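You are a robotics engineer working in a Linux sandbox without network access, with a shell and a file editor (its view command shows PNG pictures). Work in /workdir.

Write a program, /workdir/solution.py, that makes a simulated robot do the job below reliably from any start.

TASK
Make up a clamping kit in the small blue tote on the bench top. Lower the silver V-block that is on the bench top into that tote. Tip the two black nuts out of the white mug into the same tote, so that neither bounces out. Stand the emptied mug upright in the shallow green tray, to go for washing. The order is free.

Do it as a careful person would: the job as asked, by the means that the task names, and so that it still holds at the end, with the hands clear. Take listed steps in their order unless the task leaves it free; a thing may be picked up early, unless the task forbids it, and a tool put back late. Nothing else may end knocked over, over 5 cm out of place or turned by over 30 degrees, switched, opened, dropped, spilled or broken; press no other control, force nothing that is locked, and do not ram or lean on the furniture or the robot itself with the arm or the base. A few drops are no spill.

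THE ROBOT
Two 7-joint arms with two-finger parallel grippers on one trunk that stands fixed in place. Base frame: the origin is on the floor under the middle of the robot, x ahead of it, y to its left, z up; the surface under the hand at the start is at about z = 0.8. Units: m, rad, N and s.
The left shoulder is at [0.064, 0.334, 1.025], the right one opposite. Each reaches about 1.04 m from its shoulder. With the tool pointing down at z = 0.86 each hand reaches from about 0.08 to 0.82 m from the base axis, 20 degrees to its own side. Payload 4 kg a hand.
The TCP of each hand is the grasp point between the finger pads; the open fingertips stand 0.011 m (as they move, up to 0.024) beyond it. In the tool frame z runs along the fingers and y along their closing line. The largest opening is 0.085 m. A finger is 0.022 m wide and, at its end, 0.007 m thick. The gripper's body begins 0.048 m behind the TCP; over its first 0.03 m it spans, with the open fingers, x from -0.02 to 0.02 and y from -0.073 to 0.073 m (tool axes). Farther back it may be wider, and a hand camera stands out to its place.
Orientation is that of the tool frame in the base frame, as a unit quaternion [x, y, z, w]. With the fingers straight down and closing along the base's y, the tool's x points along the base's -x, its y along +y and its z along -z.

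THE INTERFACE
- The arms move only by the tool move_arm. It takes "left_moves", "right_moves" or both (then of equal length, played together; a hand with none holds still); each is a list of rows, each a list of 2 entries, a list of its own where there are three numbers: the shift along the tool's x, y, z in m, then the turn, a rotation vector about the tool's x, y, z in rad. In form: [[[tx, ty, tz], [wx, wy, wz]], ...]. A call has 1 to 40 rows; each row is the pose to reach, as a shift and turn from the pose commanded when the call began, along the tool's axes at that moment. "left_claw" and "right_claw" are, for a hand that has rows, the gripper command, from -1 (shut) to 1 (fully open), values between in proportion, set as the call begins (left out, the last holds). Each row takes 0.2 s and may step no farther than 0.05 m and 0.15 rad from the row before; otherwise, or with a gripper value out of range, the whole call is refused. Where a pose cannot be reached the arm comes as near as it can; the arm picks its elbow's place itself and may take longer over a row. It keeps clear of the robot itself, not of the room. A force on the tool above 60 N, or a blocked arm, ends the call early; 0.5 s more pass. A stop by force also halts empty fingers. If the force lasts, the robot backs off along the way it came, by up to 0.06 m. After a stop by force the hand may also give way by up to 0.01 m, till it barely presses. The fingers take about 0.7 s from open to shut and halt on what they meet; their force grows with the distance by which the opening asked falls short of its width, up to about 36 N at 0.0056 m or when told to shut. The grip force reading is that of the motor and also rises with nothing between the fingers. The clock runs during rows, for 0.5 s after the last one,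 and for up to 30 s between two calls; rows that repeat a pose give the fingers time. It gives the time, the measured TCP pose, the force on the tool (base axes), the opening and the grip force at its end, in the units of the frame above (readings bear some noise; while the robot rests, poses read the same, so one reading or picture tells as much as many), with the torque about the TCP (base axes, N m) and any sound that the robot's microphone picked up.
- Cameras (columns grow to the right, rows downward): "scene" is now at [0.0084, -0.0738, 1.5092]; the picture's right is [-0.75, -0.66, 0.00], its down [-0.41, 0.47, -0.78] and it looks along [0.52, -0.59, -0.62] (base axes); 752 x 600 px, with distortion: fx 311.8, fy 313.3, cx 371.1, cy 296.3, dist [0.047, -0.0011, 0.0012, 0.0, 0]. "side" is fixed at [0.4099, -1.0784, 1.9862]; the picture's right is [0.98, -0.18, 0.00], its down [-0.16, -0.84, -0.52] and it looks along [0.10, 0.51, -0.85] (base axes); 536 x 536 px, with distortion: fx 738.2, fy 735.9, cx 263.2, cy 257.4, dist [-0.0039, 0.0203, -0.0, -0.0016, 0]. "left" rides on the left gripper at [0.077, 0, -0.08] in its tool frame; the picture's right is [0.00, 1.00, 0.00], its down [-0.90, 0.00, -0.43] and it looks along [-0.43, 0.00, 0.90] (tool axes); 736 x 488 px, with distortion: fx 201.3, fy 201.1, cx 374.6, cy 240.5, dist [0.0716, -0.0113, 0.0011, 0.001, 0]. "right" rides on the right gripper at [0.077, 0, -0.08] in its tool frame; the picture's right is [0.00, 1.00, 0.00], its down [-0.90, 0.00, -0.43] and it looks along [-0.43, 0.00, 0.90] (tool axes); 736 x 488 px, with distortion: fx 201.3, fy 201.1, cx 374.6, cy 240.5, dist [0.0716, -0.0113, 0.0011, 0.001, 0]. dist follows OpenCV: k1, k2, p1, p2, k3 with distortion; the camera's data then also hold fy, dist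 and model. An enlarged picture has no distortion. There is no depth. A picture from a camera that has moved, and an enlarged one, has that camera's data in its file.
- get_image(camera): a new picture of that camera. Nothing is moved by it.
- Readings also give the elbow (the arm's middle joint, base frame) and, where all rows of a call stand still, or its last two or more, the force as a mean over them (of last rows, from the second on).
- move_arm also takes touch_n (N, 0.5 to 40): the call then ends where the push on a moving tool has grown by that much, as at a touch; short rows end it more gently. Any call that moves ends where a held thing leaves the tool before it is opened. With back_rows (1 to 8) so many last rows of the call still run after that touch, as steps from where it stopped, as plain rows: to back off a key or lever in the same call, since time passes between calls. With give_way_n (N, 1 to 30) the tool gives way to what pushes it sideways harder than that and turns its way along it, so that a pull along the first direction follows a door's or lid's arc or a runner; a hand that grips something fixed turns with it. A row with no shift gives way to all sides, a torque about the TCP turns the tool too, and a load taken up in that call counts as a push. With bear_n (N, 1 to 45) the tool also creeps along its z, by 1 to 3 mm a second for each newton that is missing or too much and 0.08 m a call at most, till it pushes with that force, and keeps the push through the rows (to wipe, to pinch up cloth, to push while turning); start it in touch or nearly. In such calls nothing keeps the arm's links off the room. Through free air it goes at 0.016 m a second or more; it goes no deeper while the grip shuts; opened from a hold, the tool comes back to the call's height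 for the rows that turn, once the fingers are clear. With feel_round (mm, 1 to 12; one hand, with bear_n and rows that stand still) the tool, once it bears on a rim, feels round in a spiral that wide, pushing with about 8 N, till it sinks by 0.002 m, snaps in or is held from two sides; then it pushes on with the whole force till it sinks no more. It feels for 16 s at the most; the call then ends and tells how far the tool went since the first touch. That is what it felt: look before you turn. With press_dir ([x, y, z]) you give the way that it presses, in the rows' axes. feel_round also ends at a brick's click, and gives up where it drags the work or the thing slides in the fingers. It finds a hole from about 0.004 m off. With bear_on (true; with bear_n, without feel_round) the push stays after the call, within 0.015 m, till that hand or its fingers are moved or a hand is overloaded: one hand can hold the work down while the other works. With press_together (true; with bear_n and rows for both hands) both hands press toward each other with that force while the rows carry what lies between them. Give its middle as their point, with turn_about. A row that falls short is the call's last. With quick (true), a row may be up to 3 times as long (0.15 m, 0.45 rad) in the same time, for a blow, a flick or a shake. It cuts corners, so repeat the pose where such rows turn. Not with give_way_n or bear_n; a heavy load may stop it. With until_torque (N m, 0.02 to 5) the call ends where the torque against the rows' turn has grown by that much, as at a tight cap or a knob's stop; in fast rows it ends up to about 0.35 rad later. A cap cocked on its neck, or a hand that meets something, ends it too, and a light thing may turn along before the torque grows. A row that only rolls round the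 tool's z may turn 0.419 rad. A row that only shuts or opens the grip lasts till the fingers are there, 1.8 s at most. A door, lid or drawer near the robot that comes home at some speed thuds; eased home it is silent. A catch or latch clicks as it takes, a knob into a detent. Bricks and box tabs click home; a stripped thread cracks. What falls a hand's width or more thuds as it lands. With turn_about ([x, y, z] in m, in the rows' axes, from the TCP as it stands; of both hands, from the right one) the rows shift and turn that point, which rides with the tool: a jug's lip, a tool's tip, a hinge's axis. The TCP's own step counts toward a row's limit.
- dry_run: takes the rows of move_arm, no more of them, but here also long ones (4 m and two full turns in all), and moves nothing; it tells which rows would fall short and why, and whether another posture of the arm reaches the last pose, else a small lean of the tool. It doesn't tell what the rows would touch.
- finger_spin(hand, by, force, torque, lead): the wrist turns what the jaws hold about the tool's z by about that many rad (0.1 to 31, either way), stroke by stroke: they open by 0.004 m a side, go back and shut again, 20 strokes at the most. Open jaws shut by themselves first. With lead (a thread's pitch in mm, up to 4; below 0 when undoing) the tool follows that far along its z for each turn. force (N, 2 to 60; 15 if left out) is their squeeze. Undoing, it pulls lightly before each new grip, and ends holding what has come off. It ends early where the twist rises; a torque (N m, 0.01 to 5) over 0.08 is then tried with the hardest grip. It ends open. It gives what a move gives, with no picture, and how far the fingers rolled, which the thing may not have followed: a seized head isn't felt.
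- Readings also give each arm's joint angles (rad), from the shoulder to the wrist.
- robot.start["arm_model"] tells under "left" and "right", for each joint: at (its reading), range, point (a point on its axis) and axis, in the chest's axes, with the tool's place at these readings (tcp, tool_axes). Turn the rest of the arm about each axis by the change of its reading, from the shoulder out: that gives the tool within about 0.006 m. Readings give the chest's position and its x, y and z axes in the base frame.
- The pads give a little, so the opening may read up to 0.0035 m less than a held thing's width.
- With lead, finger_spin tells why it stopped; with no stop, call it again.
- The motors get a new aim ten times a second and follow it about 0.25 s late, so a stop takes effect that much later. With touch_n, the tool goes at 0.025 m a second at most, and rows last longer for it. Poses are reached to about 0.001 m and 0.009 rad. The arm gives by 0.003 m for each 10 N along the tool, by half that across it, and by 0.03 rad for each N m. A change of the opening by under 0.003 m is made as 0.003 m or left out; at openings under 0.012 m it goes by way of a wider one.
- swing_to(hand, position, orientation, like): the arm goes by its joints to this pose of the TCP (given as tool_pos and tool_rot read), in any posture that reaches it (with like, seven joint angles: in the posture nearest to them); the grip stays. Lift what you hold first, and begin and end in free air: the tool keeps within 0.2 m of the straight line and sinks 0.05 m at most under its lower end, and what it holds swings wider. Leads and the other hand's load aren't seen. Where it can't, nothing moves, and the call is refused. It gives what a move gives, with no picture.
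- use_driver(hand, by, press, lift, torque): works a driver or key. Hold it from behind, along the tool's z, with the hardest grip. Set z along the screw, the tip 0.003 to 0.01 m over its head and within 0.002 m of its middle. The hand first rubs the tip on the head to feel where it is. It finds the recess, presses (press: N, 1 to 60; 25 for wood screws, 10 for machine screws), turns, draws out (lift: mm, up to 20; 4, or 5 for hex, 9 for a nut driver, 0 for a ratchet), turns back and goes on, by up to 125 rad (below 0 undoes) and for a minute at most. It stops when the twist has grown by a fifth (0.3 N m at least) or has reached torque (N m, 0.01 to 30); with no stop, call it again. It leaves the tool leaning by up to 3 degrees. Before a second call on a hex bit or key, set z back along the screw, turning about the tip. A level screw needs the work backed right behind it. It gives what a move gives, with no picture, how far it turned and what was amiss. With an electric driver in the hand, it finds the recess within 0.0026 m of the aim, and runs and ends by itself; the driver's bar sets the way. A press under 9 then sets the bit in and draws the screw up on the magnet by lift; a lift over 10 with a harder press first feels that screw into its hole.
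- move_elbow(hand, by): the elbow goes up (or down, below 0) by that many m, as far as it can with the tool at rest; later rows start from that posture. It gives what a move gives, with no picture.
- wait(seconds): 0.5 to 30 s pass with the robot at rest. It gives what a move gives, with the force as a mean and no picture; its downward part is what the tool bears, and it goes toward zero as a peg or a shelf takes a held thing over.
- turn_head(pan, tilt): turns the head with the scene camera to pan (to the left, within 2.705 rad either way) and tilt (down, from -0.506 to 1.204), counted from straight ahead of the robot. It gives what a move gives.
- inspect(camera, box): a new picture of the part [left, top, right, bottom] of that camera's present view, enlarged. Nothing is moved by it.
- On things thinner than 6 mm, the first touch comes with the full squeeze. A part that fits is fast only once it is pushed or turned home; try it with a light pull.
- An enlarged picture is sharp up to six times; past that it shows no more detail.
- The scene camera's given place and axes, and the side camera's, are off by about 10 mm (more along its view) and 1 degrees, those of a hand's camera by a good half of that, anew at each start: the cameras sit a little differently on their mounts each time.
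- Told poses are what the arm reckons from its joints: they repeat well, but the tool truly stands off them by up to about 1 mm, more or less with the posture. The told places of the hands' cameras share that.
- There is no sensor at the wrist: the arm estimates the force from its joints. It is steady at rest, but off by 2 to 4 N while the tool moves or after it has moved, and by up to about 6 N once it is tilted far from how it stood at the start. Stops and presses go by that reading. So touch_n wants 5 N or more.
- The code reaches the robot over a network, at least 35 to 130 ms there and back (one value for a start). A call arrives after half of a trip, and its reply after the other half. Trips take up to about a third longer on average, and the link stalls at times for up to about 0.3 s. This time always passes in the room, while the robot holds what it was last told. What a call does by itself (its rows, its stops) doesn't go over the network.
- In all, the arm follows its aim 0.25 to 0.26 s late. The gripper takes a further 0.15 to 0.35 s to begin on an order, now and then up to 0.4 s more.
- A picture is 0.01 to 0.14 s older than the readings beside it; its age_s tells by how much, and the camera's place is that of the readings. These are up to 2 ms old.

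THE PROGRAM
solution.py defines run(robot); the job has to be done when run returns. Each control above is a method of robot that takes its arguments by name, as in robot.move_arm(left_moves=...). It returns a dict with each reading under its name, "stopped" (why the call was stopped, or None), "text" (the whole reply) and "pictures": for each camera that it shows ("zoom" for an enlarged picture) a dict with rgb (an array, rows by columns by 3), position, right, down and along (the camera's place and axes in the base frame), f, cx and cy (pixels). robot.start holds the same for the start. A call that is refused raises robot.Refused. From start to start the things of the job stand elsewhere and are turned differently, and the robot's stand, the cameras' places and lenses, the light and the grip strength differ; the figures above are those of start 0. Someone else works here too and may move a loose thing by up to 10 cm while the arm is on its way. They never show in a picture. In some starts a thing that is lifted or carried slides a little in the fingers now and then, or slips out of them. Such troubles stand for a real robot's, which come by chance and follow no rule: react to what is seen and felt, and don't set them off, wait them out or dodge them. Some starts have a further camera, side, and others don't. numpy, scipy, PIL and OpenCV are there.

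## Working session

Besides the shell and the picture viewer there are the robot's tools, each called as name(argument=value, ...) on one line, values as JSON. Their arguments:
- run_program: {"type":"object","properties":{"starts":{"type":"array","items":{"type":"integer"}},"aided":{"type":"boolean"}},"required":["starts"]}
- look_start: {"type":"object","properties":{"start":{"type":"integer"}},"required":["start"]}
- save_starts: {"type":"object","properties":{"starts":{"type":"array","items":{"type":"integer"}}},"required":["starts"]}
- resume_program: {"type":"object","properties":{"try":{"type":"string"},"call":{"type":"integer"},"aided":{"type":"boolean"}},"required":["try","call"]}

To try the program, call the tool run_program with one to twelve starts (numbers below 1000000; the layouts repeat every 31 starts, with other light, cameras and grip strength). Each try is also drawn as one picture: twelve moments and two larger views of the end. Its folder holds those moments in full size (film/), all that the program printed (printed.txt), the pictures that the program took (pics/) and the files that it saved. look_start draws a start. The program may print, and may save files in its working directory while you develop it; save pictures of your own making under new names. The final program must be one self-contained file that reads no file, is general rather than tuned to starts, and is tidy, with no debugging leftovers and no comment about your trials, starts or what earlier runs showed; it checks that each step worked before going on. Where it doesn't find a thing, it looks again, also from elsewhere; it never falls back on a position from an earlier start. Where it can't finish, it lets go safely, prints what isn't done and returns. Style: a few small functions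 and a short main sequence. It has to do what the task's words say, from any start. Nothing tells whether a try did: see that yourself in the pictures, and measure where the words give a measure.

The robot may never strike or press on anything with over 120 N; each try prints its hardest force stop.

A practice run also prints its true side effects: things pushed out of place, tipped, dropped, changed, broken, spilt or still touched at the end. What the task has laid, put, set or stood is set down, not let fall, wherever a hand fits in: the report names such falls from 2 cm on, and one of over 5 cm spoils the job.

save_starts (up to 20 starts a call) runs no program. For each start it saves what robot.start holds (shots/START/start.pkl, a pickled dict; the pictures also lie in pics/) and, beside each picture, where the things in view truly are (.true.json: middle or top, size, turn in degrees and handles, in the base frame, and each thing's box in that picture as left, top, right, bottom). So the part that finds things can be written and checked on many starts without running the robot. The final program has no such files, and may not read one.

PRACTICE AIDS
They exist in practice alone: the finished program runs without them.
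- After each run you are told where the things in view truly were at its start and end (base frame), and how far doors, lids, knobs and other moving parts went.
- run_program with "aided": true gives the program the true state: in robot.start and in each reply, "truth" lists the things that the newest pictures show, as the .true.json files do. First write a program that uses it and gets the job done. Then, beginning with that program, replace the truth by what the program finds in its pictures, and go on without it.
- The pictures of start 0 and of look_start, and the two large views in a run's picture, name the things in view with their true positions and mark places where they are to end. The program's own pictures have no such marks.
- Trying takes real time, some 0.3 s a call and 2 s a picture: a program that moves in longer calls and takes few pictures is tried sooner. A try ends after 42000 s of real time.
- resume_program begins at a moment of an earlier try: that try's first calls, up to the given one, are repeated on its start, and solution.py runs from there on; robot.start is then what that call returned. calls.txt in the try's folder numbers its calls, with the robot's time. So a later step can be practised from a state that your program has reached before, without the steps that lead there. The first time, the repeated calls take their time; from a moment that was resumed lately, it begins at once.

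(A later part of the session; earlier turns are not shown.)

```bash
cd /workdir/dev; cat parts/50_job.py; cat dev_tail.py; cat rep.sh
```

```text
# ---------------------------------------------------------------- keeping track of things

OVERVIEWS = [HOME, pointing(0.42, -0.65, 1.16, 0.75, rad(32)), pointing(0.43, -0.10, 1.16, -0.65, rad(34))]
WORK_AREA = np.array([0.7, -0.35, BENCH]), 0.56
HEADINGS, NEAR = (0, 1.3, -1.3), 0.12


class Scene:
    """Where the things are, as the hand's camera last saw them; stale names those that must be found again."""

    def __init__(self, robot, arm):
        self.robot, self.arm, self.eye = robot, arm, Eye()
        self.world, self.stale, self.nuts_in_mug = {}, set(), True

    def picture(self):
        return View(self.robot.get_image(camera="right")["pictures"]["right"])

    def wide_view(self):
        return self.eye.hide_hand(self.picture(), self.arm.body)

    def close_up(self, name, radius):
        """A view of what lies within a radius of a thing, enlarged if that is only a part of the picture."""
        lens = self.robot.start["pictures"]["right"]
        size = np.array(lens["rgb"].shape[1::-1])
        top = apply(inverse(self.arm.pose @ CAMERA) @ self.world[name], SIZE[name][2] * UP[None])[0]
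        half = size / size[1] * lens["f"] * radius / max(top[2], 0.01)
        if half[1] > 0.4 * size[1]:
            return self.wide_view()
        middle = pixels(lens, top).clip(half, size - 1 - half)
        reply = self.robot.inspect(camera="right", box=np.r_[middle - half, middle + half].astype(int).tolist())
        return self.eye.hide_hand(View(reply["pictures"]["zoom"]), self.arm.body)

    def go_over(self, name, heading, slant=0.0):
        """Bring the camera over a thing; with a load in the hand it looks past that at a slant."""
        top, reach = self.world[name][:3, 3] + SIZE[name][2] * UP, 0.28 if name in BINS else 0.23
        slant, lead = rad([35, -10]) if self.arm.held else (slant, rad(14))
        spots = lookouts(top, heading, slant, reach, lead, self.arm.body, self.world)
        self.arm.approach([*spots, HOME[None]], self.world)

    def overviews(self):
        for pose in OVERVIEWS:
            self.arm.approach([pose[None]], self.world)
            yield self.wide_view()

    def views_over(self, *spots):
        for spot in spots:
            self.go_over(*spot)
            yield self.wide_view()

    def survey(self):
        """Find all things and the wall behind the bench, and learn from them how the camera sits."""
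        views = list(self.overviews())
        things = {name: self.eye.scan(views, name, *WORK_AREA)[0][1] for name in LARGE}
        walls = [wall for _, wall in self.eye.scan(views, "wall", *WORK_AREA)
                 if all((inverse(wall) @ thing)[0, 3] < -0.05 for thing in things.values())]
        self.world = {**things, "wall": walls[0]} if walls else things
        views += self.views_over(("tray", -0.8), ("mug", 1.2, rad(20)), ("mug", -1.2, rad(20)), ("tote", 0.8))
        things = {name: self.eye.scan(views[3:], name, pose[:3, 3], NEAR)[0][1] for name, pose in things.items()}
        self.world.update(self.eye.fit(views, things, (0.025, 0.015, 0.008, 0.005, 0.003), calibrate=True))
        views = [self.eye.hide_hand(view, self.arm.body) for view in views]
        self.world["mug"] = self.eye.scan(views, "handle", self.world["mug"][:3, 3], 0)[0][1]
        self.world["block"] = self.eye.scan(views, "block", *WORK_AREA)[0][1]

    def is_in(self, pose, name):
        return (abs((inverse(self.world[name]) @ pose)[:2, 3]) < SIZE[name][:2] / 2 - BIN_WALL).all()

    def seated(self, name, pose):
        """Pose of a thing that stands upright at this place, on the bench or on the floor of a bin."""
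        raised = name not in BINS and any(self.is_in(pose, other) for other in BINS)
        return standing(pose[0, 3], pose[1, 3], yaw_of(pose), BENCH + BIN_FLOOR * raised)

    def recognise(self, view, name):
        """Tell whether a view shows a thing near its last known place, and note where."""
        was = self.world[name]
        for shape in ("block", "tumbled block") if name == "block" else (name,):
            match = self.seated(name, self.eye.scan([view], shape, was[:3, 3], NEAR)[0][1])
            pose = self.eye.recognise(view, shape, (was, match))
            if pose is not None:
                self.world[name] = self.study_mug(view, pose) if name == "mug" else pose
                self.stale.discard(name)
                return True
        return False

    def sight(self, name):
        return self.recognise(self.close_up(name, NEAR + 0.7 * SIZE[name][0]), name)

    def study_mug(self, view, pose):
        """Note if the mug holds nuts; returns its pose, turned to the handle if that shows and else as before."""
        self.nuts_in_mug |= self.eye.sees_nuts(view, pose)
        score, turned = self.eye.scan([view], "handle", pose[:3, 3], 0)[0]
        return turned if score > 0.7 else pose @ turn("z", yaw_of(self.world["mug"]) - yaw_of(pose))

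    def glance(self, view, target=None):
        """Note the large things that a view shows to be gone, and make the place of a target exact."""
        names = {target, *LARGE} & set(self.world)
        if target and self.recognise(view, target):
            names.remove(target)
        self.stale |= {name for name in names if self.eye.is_gone(view, name, self.world[name])}

    def guesses(self, name):
        """Yield places to look at and headings to look from: the last known place, then matches all over the bench."""
        yield from itertools.product([self.world[name]], HEADINGS)
        views = [*self.overviews(), *self.views_over(("tray", 0), ("tote", 0))]
        for some in [views] + [[view] for view in views]:
            yield self.eye.scan(some, name, *WORK_AREA)[0][1], 0

    def locate(self, name):
        last = self.world[name]
        self.stale.discard(name)
        for guess, heading in self.guesses(name):
            self.world[name] = guess
            self.go_over(name, heading)
            if self.sight(name):
                return
        self.world[name] = last
        raise Trouble(f"the {name} is nowhere to be seen")

    def refresh(self):
        for name in sorted(self.stale):
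            self.locate(name)

    def lies_in(self, name, target):
        """Find a thing afresh, and whatever else has been moved, and tell whether it is in a bin."""
        self.locate(name)
        self.glance(self.wide_view())
        self.refresh()
        return self.is_in(self.world[name], target)

    def check_held_mug(self):
        """See how the mug sits in the fingers; tells whether nuts show in it."""
        view = self.picture()
        self.arm.hold("mug", self.eye.held_mug(view, self.arm.pose, self.arm.grip))
        has_nuts = self.eye.sees_nuts(view, self.arm.pose @ self.arm.grip)
        self.glance(self.eye.hide_hand(view, self.arm.body))
        return has_nuts

    def shows_both_nuts(self):
        for heading in HEADINGS:
            self.go_over("tote", heading)
            view = self.close_up("tote", 0.14)
            self.recognise(view, "tote")
            if self.eye.count_nuts(view, self.world["tote"], self.world["block"]) >= 2:
                return True
        return False


# ---------------------------------------------------------------- handling

class Worker:
    """Picks up, pours and sets down; the trail holds the poses by which the hand came into a tight place."""

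    def __init__(self, robot):
        self.arm = Arm(robot)
        self.scene = Scene(robot, self.arm)
        self.trail, self.dead_ends, self.origin, self.pours = [], [], None, 0

    def travel(self, paths, target, looks, slack, touch_n):
        """Feel along a path planned for a target, and see at some of its poses that all is still in place.

        Tells whether it ended at a touch; one within slack of the path's end counts as arrival.
        """
        arm, scene = self.arm, self.scene
        paths = (path for path in paths if not any(is_near(path[-1], end, 0.02, 0.25) for end in self.dead_ends))
        path, planned, drift = arm.approach(paths, scene.world), scene.world[target], np.zeros(3)
        for index, pose in enumerate(path):
            stopped = index and arm.follow([shift(*drift) @ pose], step=0.01, swing=0.03, touch_n=touch_n)
            if stopped and is_near(arm.pose, shift(*drift) @ path[-1], slack, 0.1):
                return True
            if not stopped:
                self.trail.append(arm.pose)
            if not stopped and index in looks:
                scene.glance(scene.wide_view(), target)
                drift = (scene.world[target] - planned)[:3, 3]
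            if stopped or np.linalg.norm(drift) > 0.012:
                scene.stale.add(target)
            if scene.stale:
                self.dead_ends.append(path[-1])
                raise Trouble(stopped or f"the {' and the '.join(scene.stale)} seemed to have been moved")
        return False

    def withdraw(self, offset=0.0):
        """Go back along the trail, an offset behind it, and on upward till the hand is over all things."""
        way, self.trail = [pose @ shift(z=-offset) for pose in self.trail[::-1]], []
        end = way[-1] if way else self.arm.pose
        self.arm.go([*way, shift(z=max(0, BENCH + 0.15 - end[2, 3])) @ end], step=0.02)

    def pick(self, name):
        arm, world = self.arm, self.scene.world
        grasps, looks = (block_grasps, (0, 2, 3)) if name == "block" else (mug_grasps, (0, 1, 3))
        arm.set_opening(OPENING[name])
        self.travel(grasps(world), name, looks, slack=0.006, touch_n=12)
        arm.set_opening(0)
        if not HELD_WIDTH[name][0] < arm.width < HELD_WIDTH[name][1]:
            arm.set_opening(OPENING[name])
            raise Trouble(f"the fingers missed the {name}")
        self.trail, self.origin = [], world.pop(name)
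        arm.hold(name, inverse(arm.pose) @ self.origin)
        arm.go(lift(world, arm.pose, arm.body), step=0.02)

    def release(self):
        arm, name = self.arm, self.arm.held
        self.scene.world[name] = self.scene.seated(name, arm.pose @ arm.grip)
        arm.set_opening(OPEN if name == "mug" else arm.width + 0.012)
        self.withdraw(offset=0.008)

    def set_down(self, lowerings, target):
        paths = (np.array([*path, shift(z=-0.015) @ path[-1]]) for path in lowerings)
        if not self.travel(paths, target, looks=(0, 2), slack=0.032, touch_n=7):
            raise Trouble(f"the {self.arm.held} met no floor in the {target}")
        self.release()

    def pour(self):
        self.scene.check_held_mug()
        self.scene.refresh()
        self.travel(pourings(self.scene.world, self.arm.grip), "tote", looks=(0, 1), slack=0, touch_n=12)
        self.pours += 1
        self.trail[:0] = self.arm.way_back[::-1]
        self.withdraw()
        self.scene.nuts_in_mug = self.scene.check_held_mug()

    def recover(self, trouble):
        """Get the hand clear after a step that did not work, and find again what is in doubt."""
        if isinstance(trouble, Slip):
            self.release()
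        else:
            self.withdraw()
        self.scene.refresh()

    def put_back(self):
        """Set the held thing down where it was taken."""
        path = shift(z=np.array([0.125, -0.015])) @ self.origin @ inverse(self.arm.grip)
        self.arm.approach([path], self.scene.world)
        self.trail = [path[0]]
        self.arm.follow(path[1:], step=0.01, touch_n=7)
        self.release()


# ---------------------------------------------------------------- the job
# Each step does what is next for its goal and tells whether that goal is seen to be met.

def find_things(worker):
    worker.arm.swing("left", PARKED, PARKED_JOINTS)
    worker.arm.swing("right", HOME, HOME_JOINTS)
    worker.scene.survey()
    return True


def stow_block(worker):
    arm, scene = worker.arm, worker.scene
    if arm.held:
        worker.set_down(block_lowerings(scene.world, arm.grip, arm.width), "tote")
    elif scene.lies_in("block", "tote"):
        return True
    else:
        worker.pick("block")


def empty_and_stand_mug(worker):
    arm, scene = worker.arm, worker.scene
    may_pour = worker.pours < 3
    if arm.held and scene.nuts_in_mug and may_pour:
        worker.pour()
    elif arm.held:
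        scene.locate("tray")
        scene.check_held_mug()
        scene.refresh()
        worker.set_down(mug_lowerings(scene.world, arm.grip), "tray")
    elif scene.lies_in("mug", "tray") and not (scene.nuts_in_mug and may_pour):
        return True
    else:
        worker.pick("mug")


def see_nuts(worker):
    return worker.scene.shows_both_nuts()


def let_go(worker):
    if worker.arm.held:
        worker.put_back()
    return True


def rest(worker):
    worker.arm.approach([HOME[None]], worker.scene.world)
    return True


def persist(worker, step, rounds):
    """Repeat a step, recovering from what goes wrong, till its goal is met; tells whether it is."""
    trouble = None
    for _ in range(rounds):
        try:
            if trouble:
                worker.recover(trouble)
            trouble = None
            if step(worker):
                return True
        except (Trouble, worker.arm.robot.Refused) as error:
            print(f"{step.__name__}: {error}")
            trouble = error
    return False


def run(robot):
    worker = Worker(robot)
    if not persist(worker, find_things, 3):
        print("Not done: any of the job; the things on the bench were not found.")
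        return
    for step, rounds, goal in ((stow_block, 14, "the V-block in the tote"),
                               (empty_and_stand_mug, 18, "the emptied mug upright in the tray"),
                               (see_nuts, 2, "both nuts in the tote, as far as can be seen")):
        if not persist(worker, step, rounds):
            print(f"Not done: {goal}.")
            persist(worker, let_go, 3)
    persist(worker, rest, 2)


import pickle, time, traceback
LOG=[];OUT=[];T={};NAMES=dict(block='vee block',tote='small parts tote',mug='mug',tray='finished parts tote');TAG=['start']
def say(*a): OUT.append(' '.join(str(x) for x in a))
def _pack(p):
    q=dict(p);q['rgb']=cv2.imencode('.png',p['rgb'])[1];return q
def _take(r):
    tr=r.get('truth') or []
    if isinstance(tr,dict): tr=tr['things']
    for k,n in NAMES.items():
        for t in tr:
            if t['name']==n and 'tilt' in t:
                c=np.array(t['centre']);a=rad(t['yaw'])
                if k=='mug': c=c-0.019*np.array([np.cos(a),np.sin(a),0])
                if c[2]<0.87 or k in BINS:
                    p=standing(c[0],c[1],a)
                    if k in T and np.abs(p-T[k])[:2,3].max()>0.003: say('   ~~',k,'moved by',((p-T[k])[:2,3]*1e3).round(),'tilt',t['tilt'])
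                    T[k]=p
                else: T.pop(k,None)
    return tr
def _err(k,a):
    if k not in T: return f'{k}({a[0,3]:.3f},{a[1,3]:.3f},{np.degrees(yaw_of(a)):.0f})'
    d=(a-T[k])[:2,3]*1e3;n=1 if k=='mug' else 2
    return f'{k}[{d[0]:.1f},{d[1]:.1f},{np.degrees(wrap(n*(yaw_of(a)-yaw_of(T[k])))/n):.1f}]'
class Spy:
    def __init__(s,r): s.r=r;s.start=r.start;s.Refused=r.Refused;s.last=r.start
    def __getattr__(s,n):
        def f(**k):
            r=getattr(s.r,n)(**k)
            if 'clock' in r: s.last=r
            if n in('get_image','inspect'):
                tr=_take(r);LOG.append(dict(tag=TAG[0],pic=_pack(r['pictures']['right' if n=='get_image' else 'zoom']),pose=W[0].arm.pose,truth=tr,width=W[0].arm.width,held=W[0].arm.held,grip=W[0].arm.grip,world=dict(W[0].scene.world),mount=W[0].scene.eye.mount))
            if n=='move_arm':
                h=[l for l in r['text'].split('\n') if l.startswith('heard')]
                if r['stopped'] or h: say('    .',str(r['stopped'])[15:75],h,'w',r['right_width'],'F',r['right_ft_force'],'z %.3f'%r['right_tool_pos'][2])
            return r
        return f
W=[];FITS=[]
def _wrap(cls,name,after=None,tag=False):
    old=getattr(cls,name)
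    def f(self,*a,**k):
        if tag: TAG[0]=name+' '+' '.join(x for x in a if isinstance(x,str))
        if tag==2: say('>',TAG[0],'t %.0f cpu %.0f'%(self.arm.reading['clock'],time.process_time()))
        out=old(self,*a,**k)
        if after: after(self,out,*a,**k)
        return out
    setattr(cls,name,f)
def _deg(p): return 'az%.0f lean%.0f roll%.0f'%(np.degrees(wrap(np.arctan2(p[1,2],p[0,2])-bearing(p))),np.degrees(np.arccos(-p[2,2])),np.degrees(np.arcsin(p[2,1])))
_wrap(Eye,'refit',lambda s,o,v,n,p,**k:n!='held mug' and FITS.append('%.2f/%.2f'%(o[2],o[1])))
def _sight(s,o,v,n): LOG[-1]['tag']=n;say('  #%d'%(len(LOG)-1),'ok' if o else 'NO',_err(n,s.world[n]),*FITS,'nuts' if s.nuts_in_mug and n=='mug' else '');FITS.clear()
_wrap(Scene,'recognise',_sight)
_wrap(Eye,'is_gone',lambda s,o,v,n,p:o and say('  #%d GONE'%(len(LOG)-1),_err(n,p)))
_wrap(Scene,'survey',lambda s,o:say('  survey',*[_err(k,p) for k,p in s.world.items()],'mount',(to_vector(s.eye.mount)*1e3).round(1)),2)
def _held(s,o):
    p=s.arm.pose@s.arm.grip;t=[t for t in LOG[-1]['truth'] if t['name']=='mug']
    say('  #%d held tilt %.0f'%(len(LOG)-1,np.degrees(np.arccos(p[2,2].clip(-1,1)))),'depth %.0f'%(1e3*(MUG_H-inverse(s.arm.grip)[2,3])),'nuts' if o else 'empty',*([t[0]['tilt'],((apply(p,np.array([[.019,0,.0475]]))[0]-t[0]['centre'])*1e3).round()] if t else []))
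_wrap(Scene,'check_held_mug',_held,1)
_wrap(Eye,'count_nuts',lambda s,o,*a:say('  #%d count'%(len(LOG)-1),o))
_wrap(Scene,'locate',None,2)
for _n in('pick','set_down','pour','recover','put_back'): _wrap(Worker,_n,None,2)
_wrap(Worker,'travel',lambda s,o,paths,target,*a,**k:say('  end',_deg(s.arm.pose),'touch' if o else '','foot %.4f'%(s.arm.pose@s.arm.grip)[2,3] if s.arm.held else '','gap %.0f'%(1e3*clearance(np.array([*s.trail,s.arm.pose]),s.arm.body,{k:v for k,v in s.scene.world.items() if s.arm.held or k!=target}).min())))
_wrap(Arm,'set_opening',lambda s,o,w:w==0 and say('  width',s.width,'force',s.reading['right_finger_force']))
_wrap(Worker,'__init__',lambda s,o,r:W.append(s))
_print=print
def print(*a): say('!!',*a);_print(*a)
_run=run
def run(robot):
    spy=Spy(robot);_take(robot.start)
    try: _run(spy)
    except Exception: say(traceback.format_exc());_print(traceback.format_exc()[-300:])
    finally:
        say('END t',spy.last['clock'],'cpu %.0f'%time.process_time(),'pics',len(LOG))
        pickle.dump(LOG,open('log.pkl','wb'));open('out.txt','w').write('\n'.join(OUT)+'\n')
cd /workdir/runs
for d in "$@"; do echo "== $d"; python - $d <<'P'
import sys,re
o=[]
for l in open(sys.argv[1]+'/out.txt'):
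    l=l.strip()
    m=re.match(r'#\d+ ok \w+\[(.*?),(.*?),(.*?)\] (\S+) (\S+)( nuts)?$',l)
    if m and max(abs(float(m[1])),abs(float(m[2])))<3 and abs(float(m[3]))<6 and max(float(x.split('/')[0])/max(.01,float(x.split('/')[1])) for x in(m[4],m[5]))>0.74: continue
    if re.match(r'#\d+ ok \w+\(',l) and len(l.split())<7 and max(float(x.split('/')[0])/max(.01,float(x.split('/')[1])) for x in l.split()[3:5])>0.74: continue
    if re.match(r'#\d+ NO (tote|tray)\S+ (\S+)/\2 ',l): continue
    if l.startswith('> ') and 'recover' not in l: continue
    if 'changed by as much' in l: l='T'+l[l.index(' z'):]
    if 'heard' in l and 'right hand' not in l: l=l[l.index('heard')+7:l.index("']")]
    o.append(re.sub(r'\s+',' ',l))
print(' | '.join(o))
P
done
```

run_program(starts=[69,70,71,72,73,74,75,76], aided=true)

```text
start 69: the program ran to its end; ended at 231 s after 160 calls; force stops 0; side effects: none; picture: runs/020_start69/film.png
truly, at the start (base frame, m): vee block middle [0.77, -0.574, 0.82], turned -115.0 degrees; small parts tote middle [0.749, -0.725, 0.85], turned -17.0 degrees; mug middle [0.551, -0.438, 0.847], turned -90.0 degrees; tee nut middle [0.551, -0.436, 0.816], turned -90.0 degrees; flange nut middle [0.551, -0.404, 0.815], turned -90.0 degrees; finished parts tote top [0.74, -0.146, 0.805], turned 148.0 degrees; die block middle [0.451, -0.001, 0.81], turned -93.0 degrees; die block middle [0.531, -0.002, 0.81], turned -88.0 degrees; die block middle [0.452, -0.091, 0.81], turned -89.0 degrees; die block middle [0.531, -0.09, 0.81], turned -88.0 degrees; die block middle [0.452, -0.179, 0.81], turned -90.0 degrees; die block middle [0.532, -0.179, 0.81], turned -89.0 degrees; die block middle [0.453, -0.272, 0.81], turned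 -91.0 degrees; die block middle [0.531, -0.271, 0.81], turned -86.0 degrees
truly, at the end (base frame, m): vee block middle [0.753, -0.74, 0.825], turned -167.0 degrees; small parts tote middle [0.749, -0.725, 0.85], turned -17.0 degrees; mug middle [0.781, -0.144, 0.852], turned -32.0 degrees; tee nut middle [0.689, -0.661, 0.814], turned 120.0 degrees; flange nut middle [0.84, -0.708, 0.817], turned -122.0 degrees; finished parts tote top [0.74, -0.146, 0.805], turned 148.0 degrees; die block middle [0.453, -0.272, 0.81], turned -91.0 degrees; die block middle [0.531, -0.271, 0.81], turned -86.0 degrees; die block middle [0.452, -0.179, 0.81], turned -90.0 degrees; die block middle [0.532, -0.179, 0.81], turned -89.0 degrees
truly, parts that move: grinding room bench first drawer slides from 0 (shut) to 372 (open) mm: 0 at the start, 0 to 0 on the way, 0 at the end
empty_and_stand_mug: the mug slipped out of the fingers
empty_and_stand_mug: the mug slipped out of the fingers

start 70: the program ran to its end; ended at 189 s after 119 calls; force stops 0; side effects: none; picture: runs/020_start70/film.png
truly, at the start (base frame, m): vee block middle [0.69, -0.704, 0.82], turned -34.0 degrees; small parts tote middle [0.34, -0.743, 0.85], turned -7.0 degrees; mug middle [0.422, -0.488, 0.847], turned -90.0 degrees; tee nut middle [0.422, -0.486, 0.816], turned -90.0 degrees; flange nut middle [0.422, -0.454, 0.815], turned -90.0 degrees; finished parts tote top [0.632, -0.256, 0.805], turned -95.0 degrees; die block middle [0.402, -0.052, 0.81], turned -88.0 degrees; die block middle [0.402, -0.14, 0.81], turned -88.0 degrees; die block middle [0.322, -0.051, 0.81], turned -93.0 degrees; die block middle [0.402, -0.321, 0.81], turned -86.0 degrees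; die block middle [0.324, -0.322, 0.81], turned -91.0 degrees; die block middle [0.323, -0.141, 0.81], turned -89.0 degrees; die block middle [0.403, -0.229, 0.81], turned -89.0 degrees; die block middle [0.323, -0.229, 0.81], turned -90.0 degrees; finished parts tote middle [0.632, -0.256, 0.84], turned -95.0 degrees
truly, at the end (base frame, m): vee block middle [0.356, -0.753, 0.825], turned -63.0 degrees; small parts tote middle [0.338, -0.743, 0.85], turned -7.0 degrees; mug middle [0.635, -0.272, 0.852], turned -74.0 degrees; tee nut middle [0.319, -0.781, 0.814], turned -21.0 degrees; flange nut middle [0.277, -0.72, 0.813], turned 9.0 degrees; finished parts tote top [0.632, -0.256, 0.805], turned -95.0 degrees; die block middle [0.402, -0.321, 0.81], turned -86.0 degrees; die block middle [0.324, -0.322, 0.81], turned -91.0 degrees; die block middle [0.403, -0.229, 0.81], turned -89.0 degrees; die block middle [0.323, -0.229, 0.81], turned -90.0 degrees; die block middle [0.402, -0.14, 0.81], turned -88.0 degrees; die block middle [0.323, -0.141, 0.81], turned -89.0 degrees; finished parts tote middle [0.632, -0.256, 0.84], turned -95.0 degrees
truly, parts that move: grinding room bench first drawer slides from 0 (shut) to 372 (open) mm: 0 at the start, 0 to 0 on the way, 0 at the end; grinding room bench second drawer slides from 0 (shut) to 372 (open) mm: 0 at the start, 0 to 0 on the way, 0 at the end

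start 71: the program ran to its end; ended at 883 s after 875 calls; force stops 0; side effects: mug1 tipped; picture: runs/020_start71/film.png
truly, at the start (base frame, m): vee block middle [0.861, -0.688, 0.82], turned 77.0 degrees; small parts tote middle [0.387, -0.588, 0.85], turned 31.0 degrees; mug middle [0.51, -0.396, 0.847], turned -90.0 degrees; tee nut middle [0.51, -0.394, 0.816], turned -90.0 degrees; flange nut middle [0.51, -0.362, 0.815], turned -90.0 degrees; finished parts tote top [0.747, -0.433, 0.805], turned 180.0 degrees; die block middle [0.49, -0.048, 0.81], turned -88.0 degrees; die block middle [0.41, -0.049, 0.81], turned -88.0 degrees; die block middle [0.49, 0.04, 0.81], turned -88.0 degrees; die block middle [0.41, 0.041, 0.81], turned -93.0 degrees; die block middle [0.49, -0.136, 0.81], turned -89.0 degrees; die block middle [0.41, -0.137, 0.81], turned -90.0 degrees; die block middle [0.49, -0.229, 0.81], turned -86.0 degrees; die block middle [0.411, -0.23, 0.81], turned -91.0 degrees
truly, at the end (base frame, m): vee block middle [0.406, -0.589, 0.827], turned -32.0 degrees; small parts tote middle [0.387, -0.588, 0.85], turned 31.0 degrees; mug middle [0.609, -0.284, 0.831], turned -6.0 degrees; tee nut middle [0.593, -0.217, 0.809], turned 166.0 degrees; flange nut middle [0.595, -0.286, 0.816], turned -174.0 degrees; finished parts tote top [0.747, -0.433, 0.805], turned -180.0 degrees; die block middle [0.411, -0.23, 0.81], turned -91.0 degrees; die block middle [0.489, -0.227, 0.81], turned -85.0 degrees; die block middle [0.41, -0.137, 0.81], turned -90.0 degrees; die block middle [0.49, -0.136, 0.81], turned -89.0 degrees
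truly, parts that move: grinding room bench first drawer slides from 0 (shut) to 372 (open) mm: 0 at the start, 0 to 0 on the way, 0 at the end; grinding room bench second drawer slides from 0 (shut) to 372 (open) mm: 0 at the start, 0 to 0 on the way, 0 at the end
stow_block: the block slipped out of the fingers
empty_and_stand_mug: the mug slipped out of the fingers
empty_and_stand_mug: the mug is nowhere to be seen
empty_and_stand_mug: the mug is nowhere to be seen
empty_and_stand_mug: the mug is nowhere to be seen
empty_and_stand_mug: the mug is nowhere to be seen
empty_and_stand_mug: the mug is nowhere to be seen
empty_and_stand_mug: the mug is nowhere to be seen
empty_and_stand_mug: the mug is nowhere to be seen
empty_and_stand_mug: the mug is nowhere to be seen
empty_and_stand_mug: the mug is nowhere to be seen
empty_and_stand_mug: the mug is nowhere to be seen
empty_and_stand_mug: the mug is nowhere to be seen
empty_and_stand_mug: the mug is nowhere to be seen
empty_and_stand_mug: the mug is nowhere to be seen
empty_and_stand_mug: the mug is nowhere to be seen
empty_and_stand_mug: the mug is nowhere to be seen
empty_and_stand_mug: the mug is nowhere to be seen
empty_and_stand_mug: the mug is nowhere to be seen
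Not done: the emptied mug upright in the tray.
Not done: both nuts in the tote, as far as can be seen.

start 72: the program ran to its end; ended at 236 s after 160 calls; force stops 0; side effects: none; picture: runs/020_start72/film.png
truly, at the start (base frame, m): vee block middle [0.456, -0.614, 0.82], turned 64.0 degrees; small parts tote middle [0.517, -0.832, 0.85], turned -141.0 degrees; mug middle [0.46, -0.446, 0.847], turned -90.0 degrees; tee nut middle [0.46, -0.444, 0.816], turned -90.0 degrees; flange nut middle [0.46, -0.412, 0.815], turned -90.0 degrees; finished parts tote top [0.657, -0.059, 0.805], turned -180.0 degrees; die block middle [0.44, -0.01, 0.81], turned -88.0 degrees; die block middle [0.44, -0.098, 0.81], turned -88.0 degrees; die block middle [0.36, -0.009, 0.81], turned -93.0 degrees; die block middle [0.36, -0.099, 0.81], turned -88.0 degrees; die block middle [0.44, -0.187, 0.81], turned -89.0 degrees; die block middle [0.36, -0.188, 0.81], turned -90.0 degrees; finished parts tote middle [0.657, -0.059, 0.84], turned -180.0 degrees; die block middle [0.44, -0.28, 0.81], turned -86.0 degrees; die block middle [0.361, -0.28, 0.81], turned -91.0 degrees
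truly, at the end (base frame, m): vee block middle [0.511, -0.81, 0.825], turned 42.0 degrees; small parts tote middle [0.517, -0.832, 0.85], turned -141.0 degrees; mug middle [0.725, -0.019, 0.852], turned 51.0 degrees; tee nut middle [0.477, -0.849, 0.819], turned 160.0 degrees; flange nut middle [0.559, -0.855, 0.813], turned 64.0 degrees; finished parts tote top [0.657, -0.059, 0.805], turned -180.0 degrees; die block middle [0.361, -0.28, 0.81], turned -91.0 degrees; die block middle [0.44, -0.28, 0.81], turned -86.0 degrees; die block middle [0.36, -0.188, 0.81], turned -90.0 degrees; die block middle [0.44, -0.187, 0.81], turned -89.0 degrees
truly, parts that move: grinding room bench first drawer slides from 0 (shut) to 372 (open) mm: 0 at the start, 0 to 0 on the way, 0 at the end; grinding room bench second drawer slides from 0 (shut) to 372 (open) mm: 0 at the start, 0 to 0 on the way, 0 at the end
stow_block: the block slipped out of the fingers
stow_block: the block slipped out of the fingers

start 73: the program ran to its end; ended at 188 s after 123 calls; force stops 0; side effects: none; picture: runs/020_start73/film.png
truly, at the start (base frame, m): vee block middle [0.753, -0.737, 0.82], turned 74.0 degrees; small parts tote middle [0.577, -0.725, 0.85], turned -122.0 degrees; mug middle [0.46, -0.441, 0.847], turned -90.0 degrees; tee nut middle [0.46, -0.439, 0.816], turned -90.0 degrees; flange nut middle [0.46, -0.407, 0.815], turned -90.0 degrees; finished parts tote top [0.67, -0.127, 0.805], turned -81.0 degrees; die block middle [0.44, -0.004, 0.81], turned -88.0 degrees; die block middle [0.44, -0.093, 0.81], turned -88.0 degrees; die block middle [0.36, -0.004, 0.81], turned -93.0 degrees; die block middle [0.36, -0.093, 0.81],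 turned -89.0 degrees; die block middle [0.44, -0.181, 0.81], turned -89.0 degrees; die block middle [0.361, -0.274, 0.81], turned -91.0 degrees; die block middle [0.44, -0.274, 0.81], turned -86.0 degrees; die block middle [0.36, -0.182, 0.81], turned -90.0 degrees; finished parts tote middle [0.67, -0.127, 0.84], turned -81.0 degrees
truly, at the end (base frame, m): vee block middle [0.55, -0.801, 0.825], turned 59.0 degrees; small parts tote middle [0.528, -0.802, 0.85], turned -122.0 degrees; mug middle [0.715, -0.194, 0.852], turned -39.0 degrees; tee nut middle [0.488, -0.828, 0.816], turned -94.0 degrees; flange nut middle [0.456, -0.827, 0.813], turned -32.0 degrees; finished parts tote top [0.67, -0.127, 0.805], turned -81.0 degrees; die block middle [0.361, -0.274, 0.81], turned -91.0 degrees; die block middle [0.44, -0.274, 0.81], turned -86.0 degrees; die block middle [0.36, -0.182, 0.81], turned -90.0 degrees; die block middle [0.44, -0.181, 0.81], turned -89.0 degrees
truly, parts that move: grinding room bench first drawer slides from 0 (shut) to 372 (open) mm: 0 at the start, 0 to 0 on the way, 0 at the end; grinding room bench second drawer slides from 0 (shut) to 372 (open) mm: 0 at the start, 0 to 0 on the way, 0 at the end

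start 74: the program ran to its end; ended at 211 s after 156 calls; force stops 0; side effects: none; picture: runs/020_start74/film.png
truly, at the start (base frame, m): vee block middle [0.664, -0.493, 0.82], turned -151.0 degrees; small parts tote middle [0.574, -0.773, 0.85], turned -133.0 degrees; mug middle [0.447, -0.438, 0.847], turned -90.0 degrees; tee nut middle [0.447, -0.436, 0.816], turned -90.0 degrees; flange nut middle [0.447, -0.404, 0.815], turned -90.0 degrees; finished parts tote top [0.677, -0.187, 0.805], turned 62.0 degrees; die block middle [0.347, -0.091, 0.81], turned -89.0 degrees; die block middle [0.347, -0.001, 0.81], turned -93.0 degrees; die block middle [0.427, -0.09, 0.81], turned -88.0 degrees; die block middle [0.427, -0.002, 0.81], turned -88.0 degrees; die block middle [0.347, -0.179, 0.81], turned -90.0 degrees; die block middle [0.427, -0.179, 0.81], turned -89.0 degrees; die block middle [0.348, -0.272, 0.81], turned -91.0 degrees; die block middle [0.427, -0.271, 0.81], turned -86.0 degrees
truly, at the end (base frame, m): vee block middle [0.557, -0.767, 0.825], turned -134.0 degrees; small parts tote middle [0.574, -0.774, 0.85], turned -133.0 degrees; mug middle [0.721, -0.174, 0.852], turned 49.0 degrees; tee nut middle [0.538, -0.845, 0.814], turned 117.0 degrees; flange nut middle [0.575, -0.824, 0.813], turned 46.0 degrees; finished parts tote top [0.677, -0.187, 0.805], turned 62.0 degrees; die block middle [0.427, -0.271, 0.81], turned -86.0 degrees; die block middle [0.348, -0.272, 0.81], turned -91.0 degrees; die block middle [0.427, -0.179, 0.81], turned -89.0 degrees; die block middle [0.347, -0.179, 0.81], turned -90.0 degrees
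truly, parts that move: grinding room bench first drawer slides from 0 (shut) to 372 (open) mm: 0 at the start, 0 to 0 on the way, 0 at the end; grinding room bench second drawer slides from 0 (shut) to 372 (open) mm: 0 at the start, 0 to 0 on the way, 0 at the end
stow_block: the block seemed to have been moved
stow_block: the block slipped out of the fingers

start 75: the program ran to its end; ended at 215 s after 140 calls; force stops 0; side effects: none; picture: runs/020_start75/film.png
truly, at the start (base frame, m): vee block middle [0.713, -0.455, 0.82], turned 84.0 degrees; small parts tote middle [0.441, -0.674, 0.85], turned 165.0 degrees; mug middle [0.444, -0.438, 0.847], turned -90.0 degrees; tee nut middle [0.444, -0.436, 0.816], turned -90.0 degrees; flange nut middle [0.444, -0.404, 0.815], turned -90.0 degrees; finished parts tote top [0.715, -0.23, 0.805], turned -56.0 degrees; die block middle [0.424, -0.002, 0.81], turned -88.0 degrees; die block middle [0.424, -0.09, 0.81], turned -88.0 degrees; die block middle [0.344, -0.001, 0.81], turned -93.0 degrees; die block middle [0.344, -0.091, 0.81], turned -89.0 degrees; die block middle [0.345, -0.272, 0.81], turned -91.0 degrees; die block middle [0.424, -0.179, 0.81], turned -89.0 degrees; die block middle [0.424, -0.271, 0.81], turned -86.0 degrees; die block middle [0.344, -0.179, 0.81], turned -90.0 degrees
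truly, at the end (base frame, m): vee block middle [0.453, -0.676, 0.825], turned 105.0 degrees; small parts tote middle [0.44, -0.674, 0.85], turned 165.0 degrees; mug middle [0.765, -0.258, 0.852], turned -13.0 degrees; tee nut middle [0.418, -0.684, 0.814], turned -81.0 degrees; flange nut middle [0.428, -0.636, 0.817], turned -129.0 degrees; finished parts tote top [0.715, -0.23, 0.805], turned -56.0 degrees; die block middle [0.424, -0.271, 0.81], turned -86.0 degrees; die block middle [0.345, -0.272, 0.81], turned -91.0 degrees; die block middle [0.424, -0.179, 0.81], turned -89.0 degrees; die block middle [0.344, -0.179, 0.81], turned -90.0 degrees
truly, parts that move: grinding room bench first drawer slides from 0 (shut) to 372 (open) mm: 0 at the start, 0 to 0 on the way, 0 at the end; grinding room bench second drawer slides from 0 (shut) to 372 (open) mm: 0 at the start, 0 to 0 on the way, 0 at the end
stow_block: the block slipped out of the fingers

start 76: the program ran to its end; ended at 183 s after 120 calls; force stops 0; side effects: none; picture: runs/020_start76/film.png
truly, at the start (base frame, m): vee block middle [0.878, -0.342, 0.82], turned -170.0 degrees; small parts tote middle [0.633, -0.492, 0.85], turned -158.0 degrees; mug middle [0.51, -0.319, 0.847], turned -90.0 degrees; tee nut middle [0.51, -0.317, 0.816], turned -90.0 degrees; flange nut middle [0.51, -0.285, 0.815], turned -90.0 degrees; finished parts tote top [0.748, -0.142, 0.805], turned -170.0 degrees; die block middle [0.49, 0.029, 0.81], turned -88.0 degrees; die block middle [0.49, -0.06, 0.81], turned -89.0 degrees; die block middle [0.41, 0.028, 0.81], turned -89.0 degrees; die block middle [0.41, -0.06, 0.81], turned -90.0 degrees; die block middle [0.49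, 0.117, 0.81], turned -88.0 degrees; die block middle [0.41, 0.118, 0.81], turned -93.0 degrees; die block middle [0.49, -0.152, 0.81], turned -86.0 degrees; die block middle [0.411, -0.153, 0.81], turned -91.0 degrees
truly, at the end (base frame, m): vee block middle [0.66, -0.493, 0.825], turned 148.0 degrees; small parts tote middle [0.633, -0.492, 0.85], turned -158.0 degrees; mug middle [0.762, -0.12, 0.852], turned 27.0 degrees; tee nut middle [0.608, -0.482, 0.814], turned 142.0 degrees; flange nut middle [0.618, -0.446, 0.817], turned -112.0 degrees; finished parts tote top [0.748, -0.142, 0.805], turned -170.0 degrees; die block middle [0.411, -0.153, 0.81], turned -91.0 degrees; die block middle [0.49, -0.152, 0.81], turned -86.0 degrees
truly, parts that move: grinding room bench first drawer slides from 0 (shut) to 372 (open) mm: 0 at the start, 0 to 0 on the way, 0 at the end
```

```bash
cd /workdir/runs; ls | tail -20; sh /workdir/dev/rep.sh 020_start69 020_start70 020_start72 020_start73 020_start74 020_start75 020_start76
```

```text
017_start63
017_start64
017_start65
017_start66
017_start67
018_start62
018_start63
018_start64
018_start65
018_start66
018_start67
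019_start64
020_start69
020_start70
020_start71
020_start72
020_start73
020_start74
020_start75
020_start76
== 020_start69
survey tote[-0.8,-1.0,-0.1] tray[0.3,-0.9,-0.4] mug[-0.4,-1.8,-2.0] wall(0.910,-0.760,0) block[0.0,0.0,1.0] mount [ 0.2 2.3 -6.8 6.5 -1.2 -13.1] | end az-6 lean20 roll-0 gap 15 | width 0.05 force 26.5 | T z 0.844 | end az-16 lean19 roll-10 touch foot 0.8125 gap 10 | #19 ok mug[-0.5,-3.1,-2.0] 0.94/1.00 0.94/1.00 nuts | end az-71 lean69 roll1 gap 38 | width 0.0781 force 26.4 | . 9 (right hand): the held thing left the tool; the commanded [] w 0.0326 F [0.9, 2.5, 2.0] z 0.975 | !! empty_and_stand_mug: the mug slipped out of the fingers | > recover t 110 cpu 13 | ~~ mug moved by [-5. 20.] tilt 0 | #24 ok mug[-0.9,-3.1,1.0] 0.94/1.00 0.94/1.00 nuts | end az-72 lean69 roll0 gap 42 | width 0.0773 force 26.9 | . 8 (right hand): the held thing left the tool; the commanded [] w 0.0359 F [-0.8, 1.2, 0.7] z 0.940 | !! empty_and_stand_mug: the mug slipped out of the fingers | > recover t 137 cpu 16 | ~~ mug moved by [-1. 8.] tilt 0 | #28 ok mug[-1.2,-3.4,0.0] 0.89/1.00 0.86/1.00 nuts | #29 ok mug[-0.8,-3.2,0.0] 0.97/1.00 0.97/1.00 nuts | #30 ok mug[-1.2,-3.2,0.0] 0.94/1.00 0.94/1.00 nuts | end az-72 lean69 roll0 gap 45 | width 0.0762 force 27.1 | #31 held tilt 0 depth 42 nuts 0 [-1. -2. -0.] | thud | end az-43 lean74 roll32 foot 0.9982 gap 14 | #34 held tilt 8 depth 38 empty 8 [-1. -3. 0.] | #36 held tilt 38 depth 39 empty 35 [ 1. -2. -1.] | #37 NO tray[-0.3,-1.2,-0.5] 0.04/0.08 0.04/0.21 | T z 0.862 | end az-22 lean63 roll0 touch foot 0.8056 gap 15 | #41 count 2 | END t 230.7 cpu 32 pics 42
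== 020_start70
survey tote[-0.8,0.2,-0.2] tray[0.4,-0.6,-0.5] mug[-0.7,-1.2,2.0] wall(0.870,-0.650,0) block[-2.0,0.0,-2.0] mount [ 1.9 4.1 -3.5 1.3 13.6 1. ] | end az-4 lean6 roll0 gap 121 | width 0.0439 force 33.0 | T z 0.843 | end az-14 lean6 roll1 touch foot 0.8105 gap 16 | end az-74 lean69 roll0 gap 15 | width 0.0772 force 32.6 | #21 held tilt 0 depth 45 empty 0 [ 1. -9. 46.] | thud | end az64 lean78 roll-38 foot 0.9999 gap 14 | #24 held tilt 0 depth -1 empty 2 [ 1. -2. -1.] | #26 held tilt 43 depth -2 empty 42 [-0. 1. -4.] | #27 NO tray[0.3,0.2,-0.5] 0.10/0.12 0.04/0.60 | #28 NO tray[0.3,0.2,-0.5] 0.27/0.29 0.19/0.50 | T z 0.900 | end az-82 lean67 roll0 touch foot 0.8033 gap 15 | #31 count 3 | END t 189.2 cpu 38 pics 32
== 020_start72
survey tote[1.5,0.7,-0.1] tray[-0.3,1.2,0.5] mug[0.2,0.1,2.0] wall(0.870,-0.660,0) block[-0.0,0.0,2.0] mount [ -2.3 7.1 -3.2 4.6 2.1 -10. ] | end az22 lean0 roll-0 gap 45 | width 0.05 force 36.4 | . 8 (right hand): the held thing left the tool; the commanded [] w 0.0364 F [1.3, -0.2, 0.7] z 0.916 | !! stow_block: the block slipped out of the fingers | > recover t 72 cpu 9 | ~~ block moved by [-5. -3.] tilt 0 | end az-157 lean0 roll0 gap 48 | width 0.05 force 36.9 | . 5 (right hand): the held thing left the tool; the commanded [] w 0.0 F [0.2, 0.8, -1.3] z 0.881 | !! stow_block: the block slipped out of the fingers | > recover t 95 cpu 11 | ~~ block moved by [ 0. -3.] tilt 0 | end az113 lean0 roll-0 gap 51 | width 0.05 force 36.4 | T z 0.837 | end az76 lean1 roll-1 touch foot 0.8051 gap 15 | end az-93 lean69 roll-0 gap 19 | width 0.078 force 36.6 | #31 held tilt 1 depth 45 nuts 0 [-1. -2. -1.] | thud | end az-31 lean89 roll46 foot 1.0086 gap 14 | #34 held tilt 2 depth 45 empty 1 [-2. -2. -1.] | #36 held tilt 43 depth 45 empty 43 [ 2. -1.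 -3.] | T z 0.855 | end az3 lean69 roll0 touch foot 0.8047 gap 10 | #41 count 3 | END t 236.3 cpu 29 pics 42
== 020_start73
survey tote[-0.7,-0.1,-0.2] tray[0.3,-0.9,-0.4] mug[-0.2,-1.6,-2.0] wall(0.870,-0.670,0) block[-1.0,1.0,4.0] mount [ 1.2 -2.4 2.9 3. 1.4 7.7] | ~~ tote moved by [-49. -76.] tilt 0 | #8 GONE tote[48.3,75.9,0.8] | end az15 lean27 roll-0 gap 30 | width 0.05 force 26.0 | T z 0.843 | end az15 lean13 roll-0 touch foot 0.8102 gap 13 | end az-94 lean69 roll-0 gap 30 | width 0.0781 force 25.8 | #22 held tilt 1 depth 45 nuts 0 [-0. -2. 0.] | thud, thud | end az65 lean70 roll-26 foot 0.9943 gap 14 | #25 held tilt 1 depth 45 empty 0 [-0. -2. -1.] | #27 held tilt 44 depth 45 empty 44 [ 2. 1. -2.] | T z 0.854 | end az-69 lean69 roll-0 touch foot 0.8047 gap 11 | #32 count 2 | END t 187.4 cpu 23 pics 33
== 020_start74
survey tote[-1.4,0.3,-0.2] tray[0.4,-0.2,-0.5] mug[-0.2,-0.8,-2.0] wall(0.920,-0.690,0) block[-2.0,-1.0,1.0] mount [ 0.6 -0.9 -5. -16.1 6.9 2.1] | ~~ block moved by [ 33. -46.] tilt 0 | #10 ok block[-6.1,11.3,-0.1] 0.44/1.00 0.72/0.88 | !! stow_block: the block seemed to have been moved | > recover t 58 cpu 7 | ~~ block moved by [ 18. -25.] tilt 0 | #16 ok block[0.7,-0.3,0.5] 0.66/1.00 0.66/1.00 | end az-9 lean0 roll-0 gap 81 | width 0.0499 force 44.2 | . 8 (right hand): the held thing left the tool; the commanded [] w 0.0228 F [-1.1, -2.3, -0.8] z 0.912 | !! stow_block: the block slipped out of the fingers | > recover t 82 cpu 10 | ~~ block moved by [-6. 7.] tilt 0 | #21 ok block[0.3,-1.0,-0.1] 0.69/1.00 0.69/1.00 | end az100 lean0 roll-0 gap 81 | width 0.0499 force 44.5 | T z 0.837 | end az154 lean0 roll-0 touch foot 0.8050 gap 15 | end az-94 lean68 roll0 gap 12 | width 0.0784 force 44.5 | #31 held tilt 3 depth 36 nuts 0 [-2. -4. 0.] | thud, thud |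 end az32 lean85 roll-41 foot 1.0021 gap 12 | #34 held tilt 2 depth 36 empty 2 [-2. -2. 1.] | #36 held tilt 40 depth 36 empty 41 [ 3. -2. -2.] | T z 0.865 | end az12 lean65 roll1 touch foot 0.8058 gap 15 | #41 count 3 | END t 210.7 cpu 25 pics 42
== 020_start75
survey tote[-1.4,0.7,-0.3] tray[-1.6,0.6,0.2] mug[-1.7,-0.7,-2.0] wall(0.920,-0.810,0) block[-1.0,1.0,0.0] mount [-1.8 -4.9 -1.2 1.8 -1.9 1.6] | end az-38 lean0 roll-0 gap 32 | width 0.044 force 41.9 | . 6 (right hand): the held thing left the tool; the commanded [] w 0.0336 F [1.3, -0.3, 0.8] z 0.883 | !! stow_block: the block slipped out of the fingers | > recover t 69 cpu 8 | end az-154 lean0 roll0 gap 32 | width 0.044 force 42.0 | T z 0.837 | end az-52 lean0 roll0 touch foot 0.8052 gap 15 | end az-94 lean69 roll-0 gap 24 | width 0.0781 force 41.6 | #26 held tilt 1 depth 43 nuts 2 [-3. -1. -1.] | thud, thud | end az61 lean62 roll14 foot 0.9843 gap 13 | #29 held tilt 1 depth 40 empty 1 [-4. -1. -1.] | #31 held tilt 40 depth 36 empty 41 [ 1. -4. -2.] | T z 0.869 | end az-46 lean66 roll-1 touch foot 0.8101 gap 19 | #36 count 2 | END t 215.0 cpu 29 pics 37
== 020_start76
survey tote[-0.4,-1.2,0.3] tray[-0.7,-1.4,0.4] mug[-0.5,-2.2,-2.0] wall(0.920,-0.700,0) block[-4.0,-2.0,-4.0] mount [ 6.6 -1.5 4.4 -5.6 12.4 0.3] | end az11 lean29 roll-0 gap 16 | width 0.044 force 29.0 | T z 0.844 | end az-17 lean12 roll-0 touch foot 0.8122 gap 13 | #19 ok mug[-0.2,-3.0,-2.0] 0.94/1.00 0.94/1.00 nuts | end az-74 lean69 roll-0 gap 55 | width 0.0772 force 28.8 | #21 held tilt 1 depth 4 nuts 0 [ 2. -3. -2.] | thud | thud | end az-59 lean104 roll50 foot 1.0447 gap 13 | #24 held tilt 2 depth 1 empty 3 [ 1. -4. -2.] | #26 held tilt 41 depth 2 empty 41 [ 1. -0. -4.] | #27 NO tray[-0.7,-1.3,0.3] 0.15/0.17 0.02/0.48 | #28 NO tray[-0.7,-1.3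,0.3] 0.23/0.27 0.00/0.60 | T z 0.904 | end az35 lean66 roll-0 touch foot 0.8106 gap 23 | #31 count 2 | END t 182.5 cpu 35 pics 32
```

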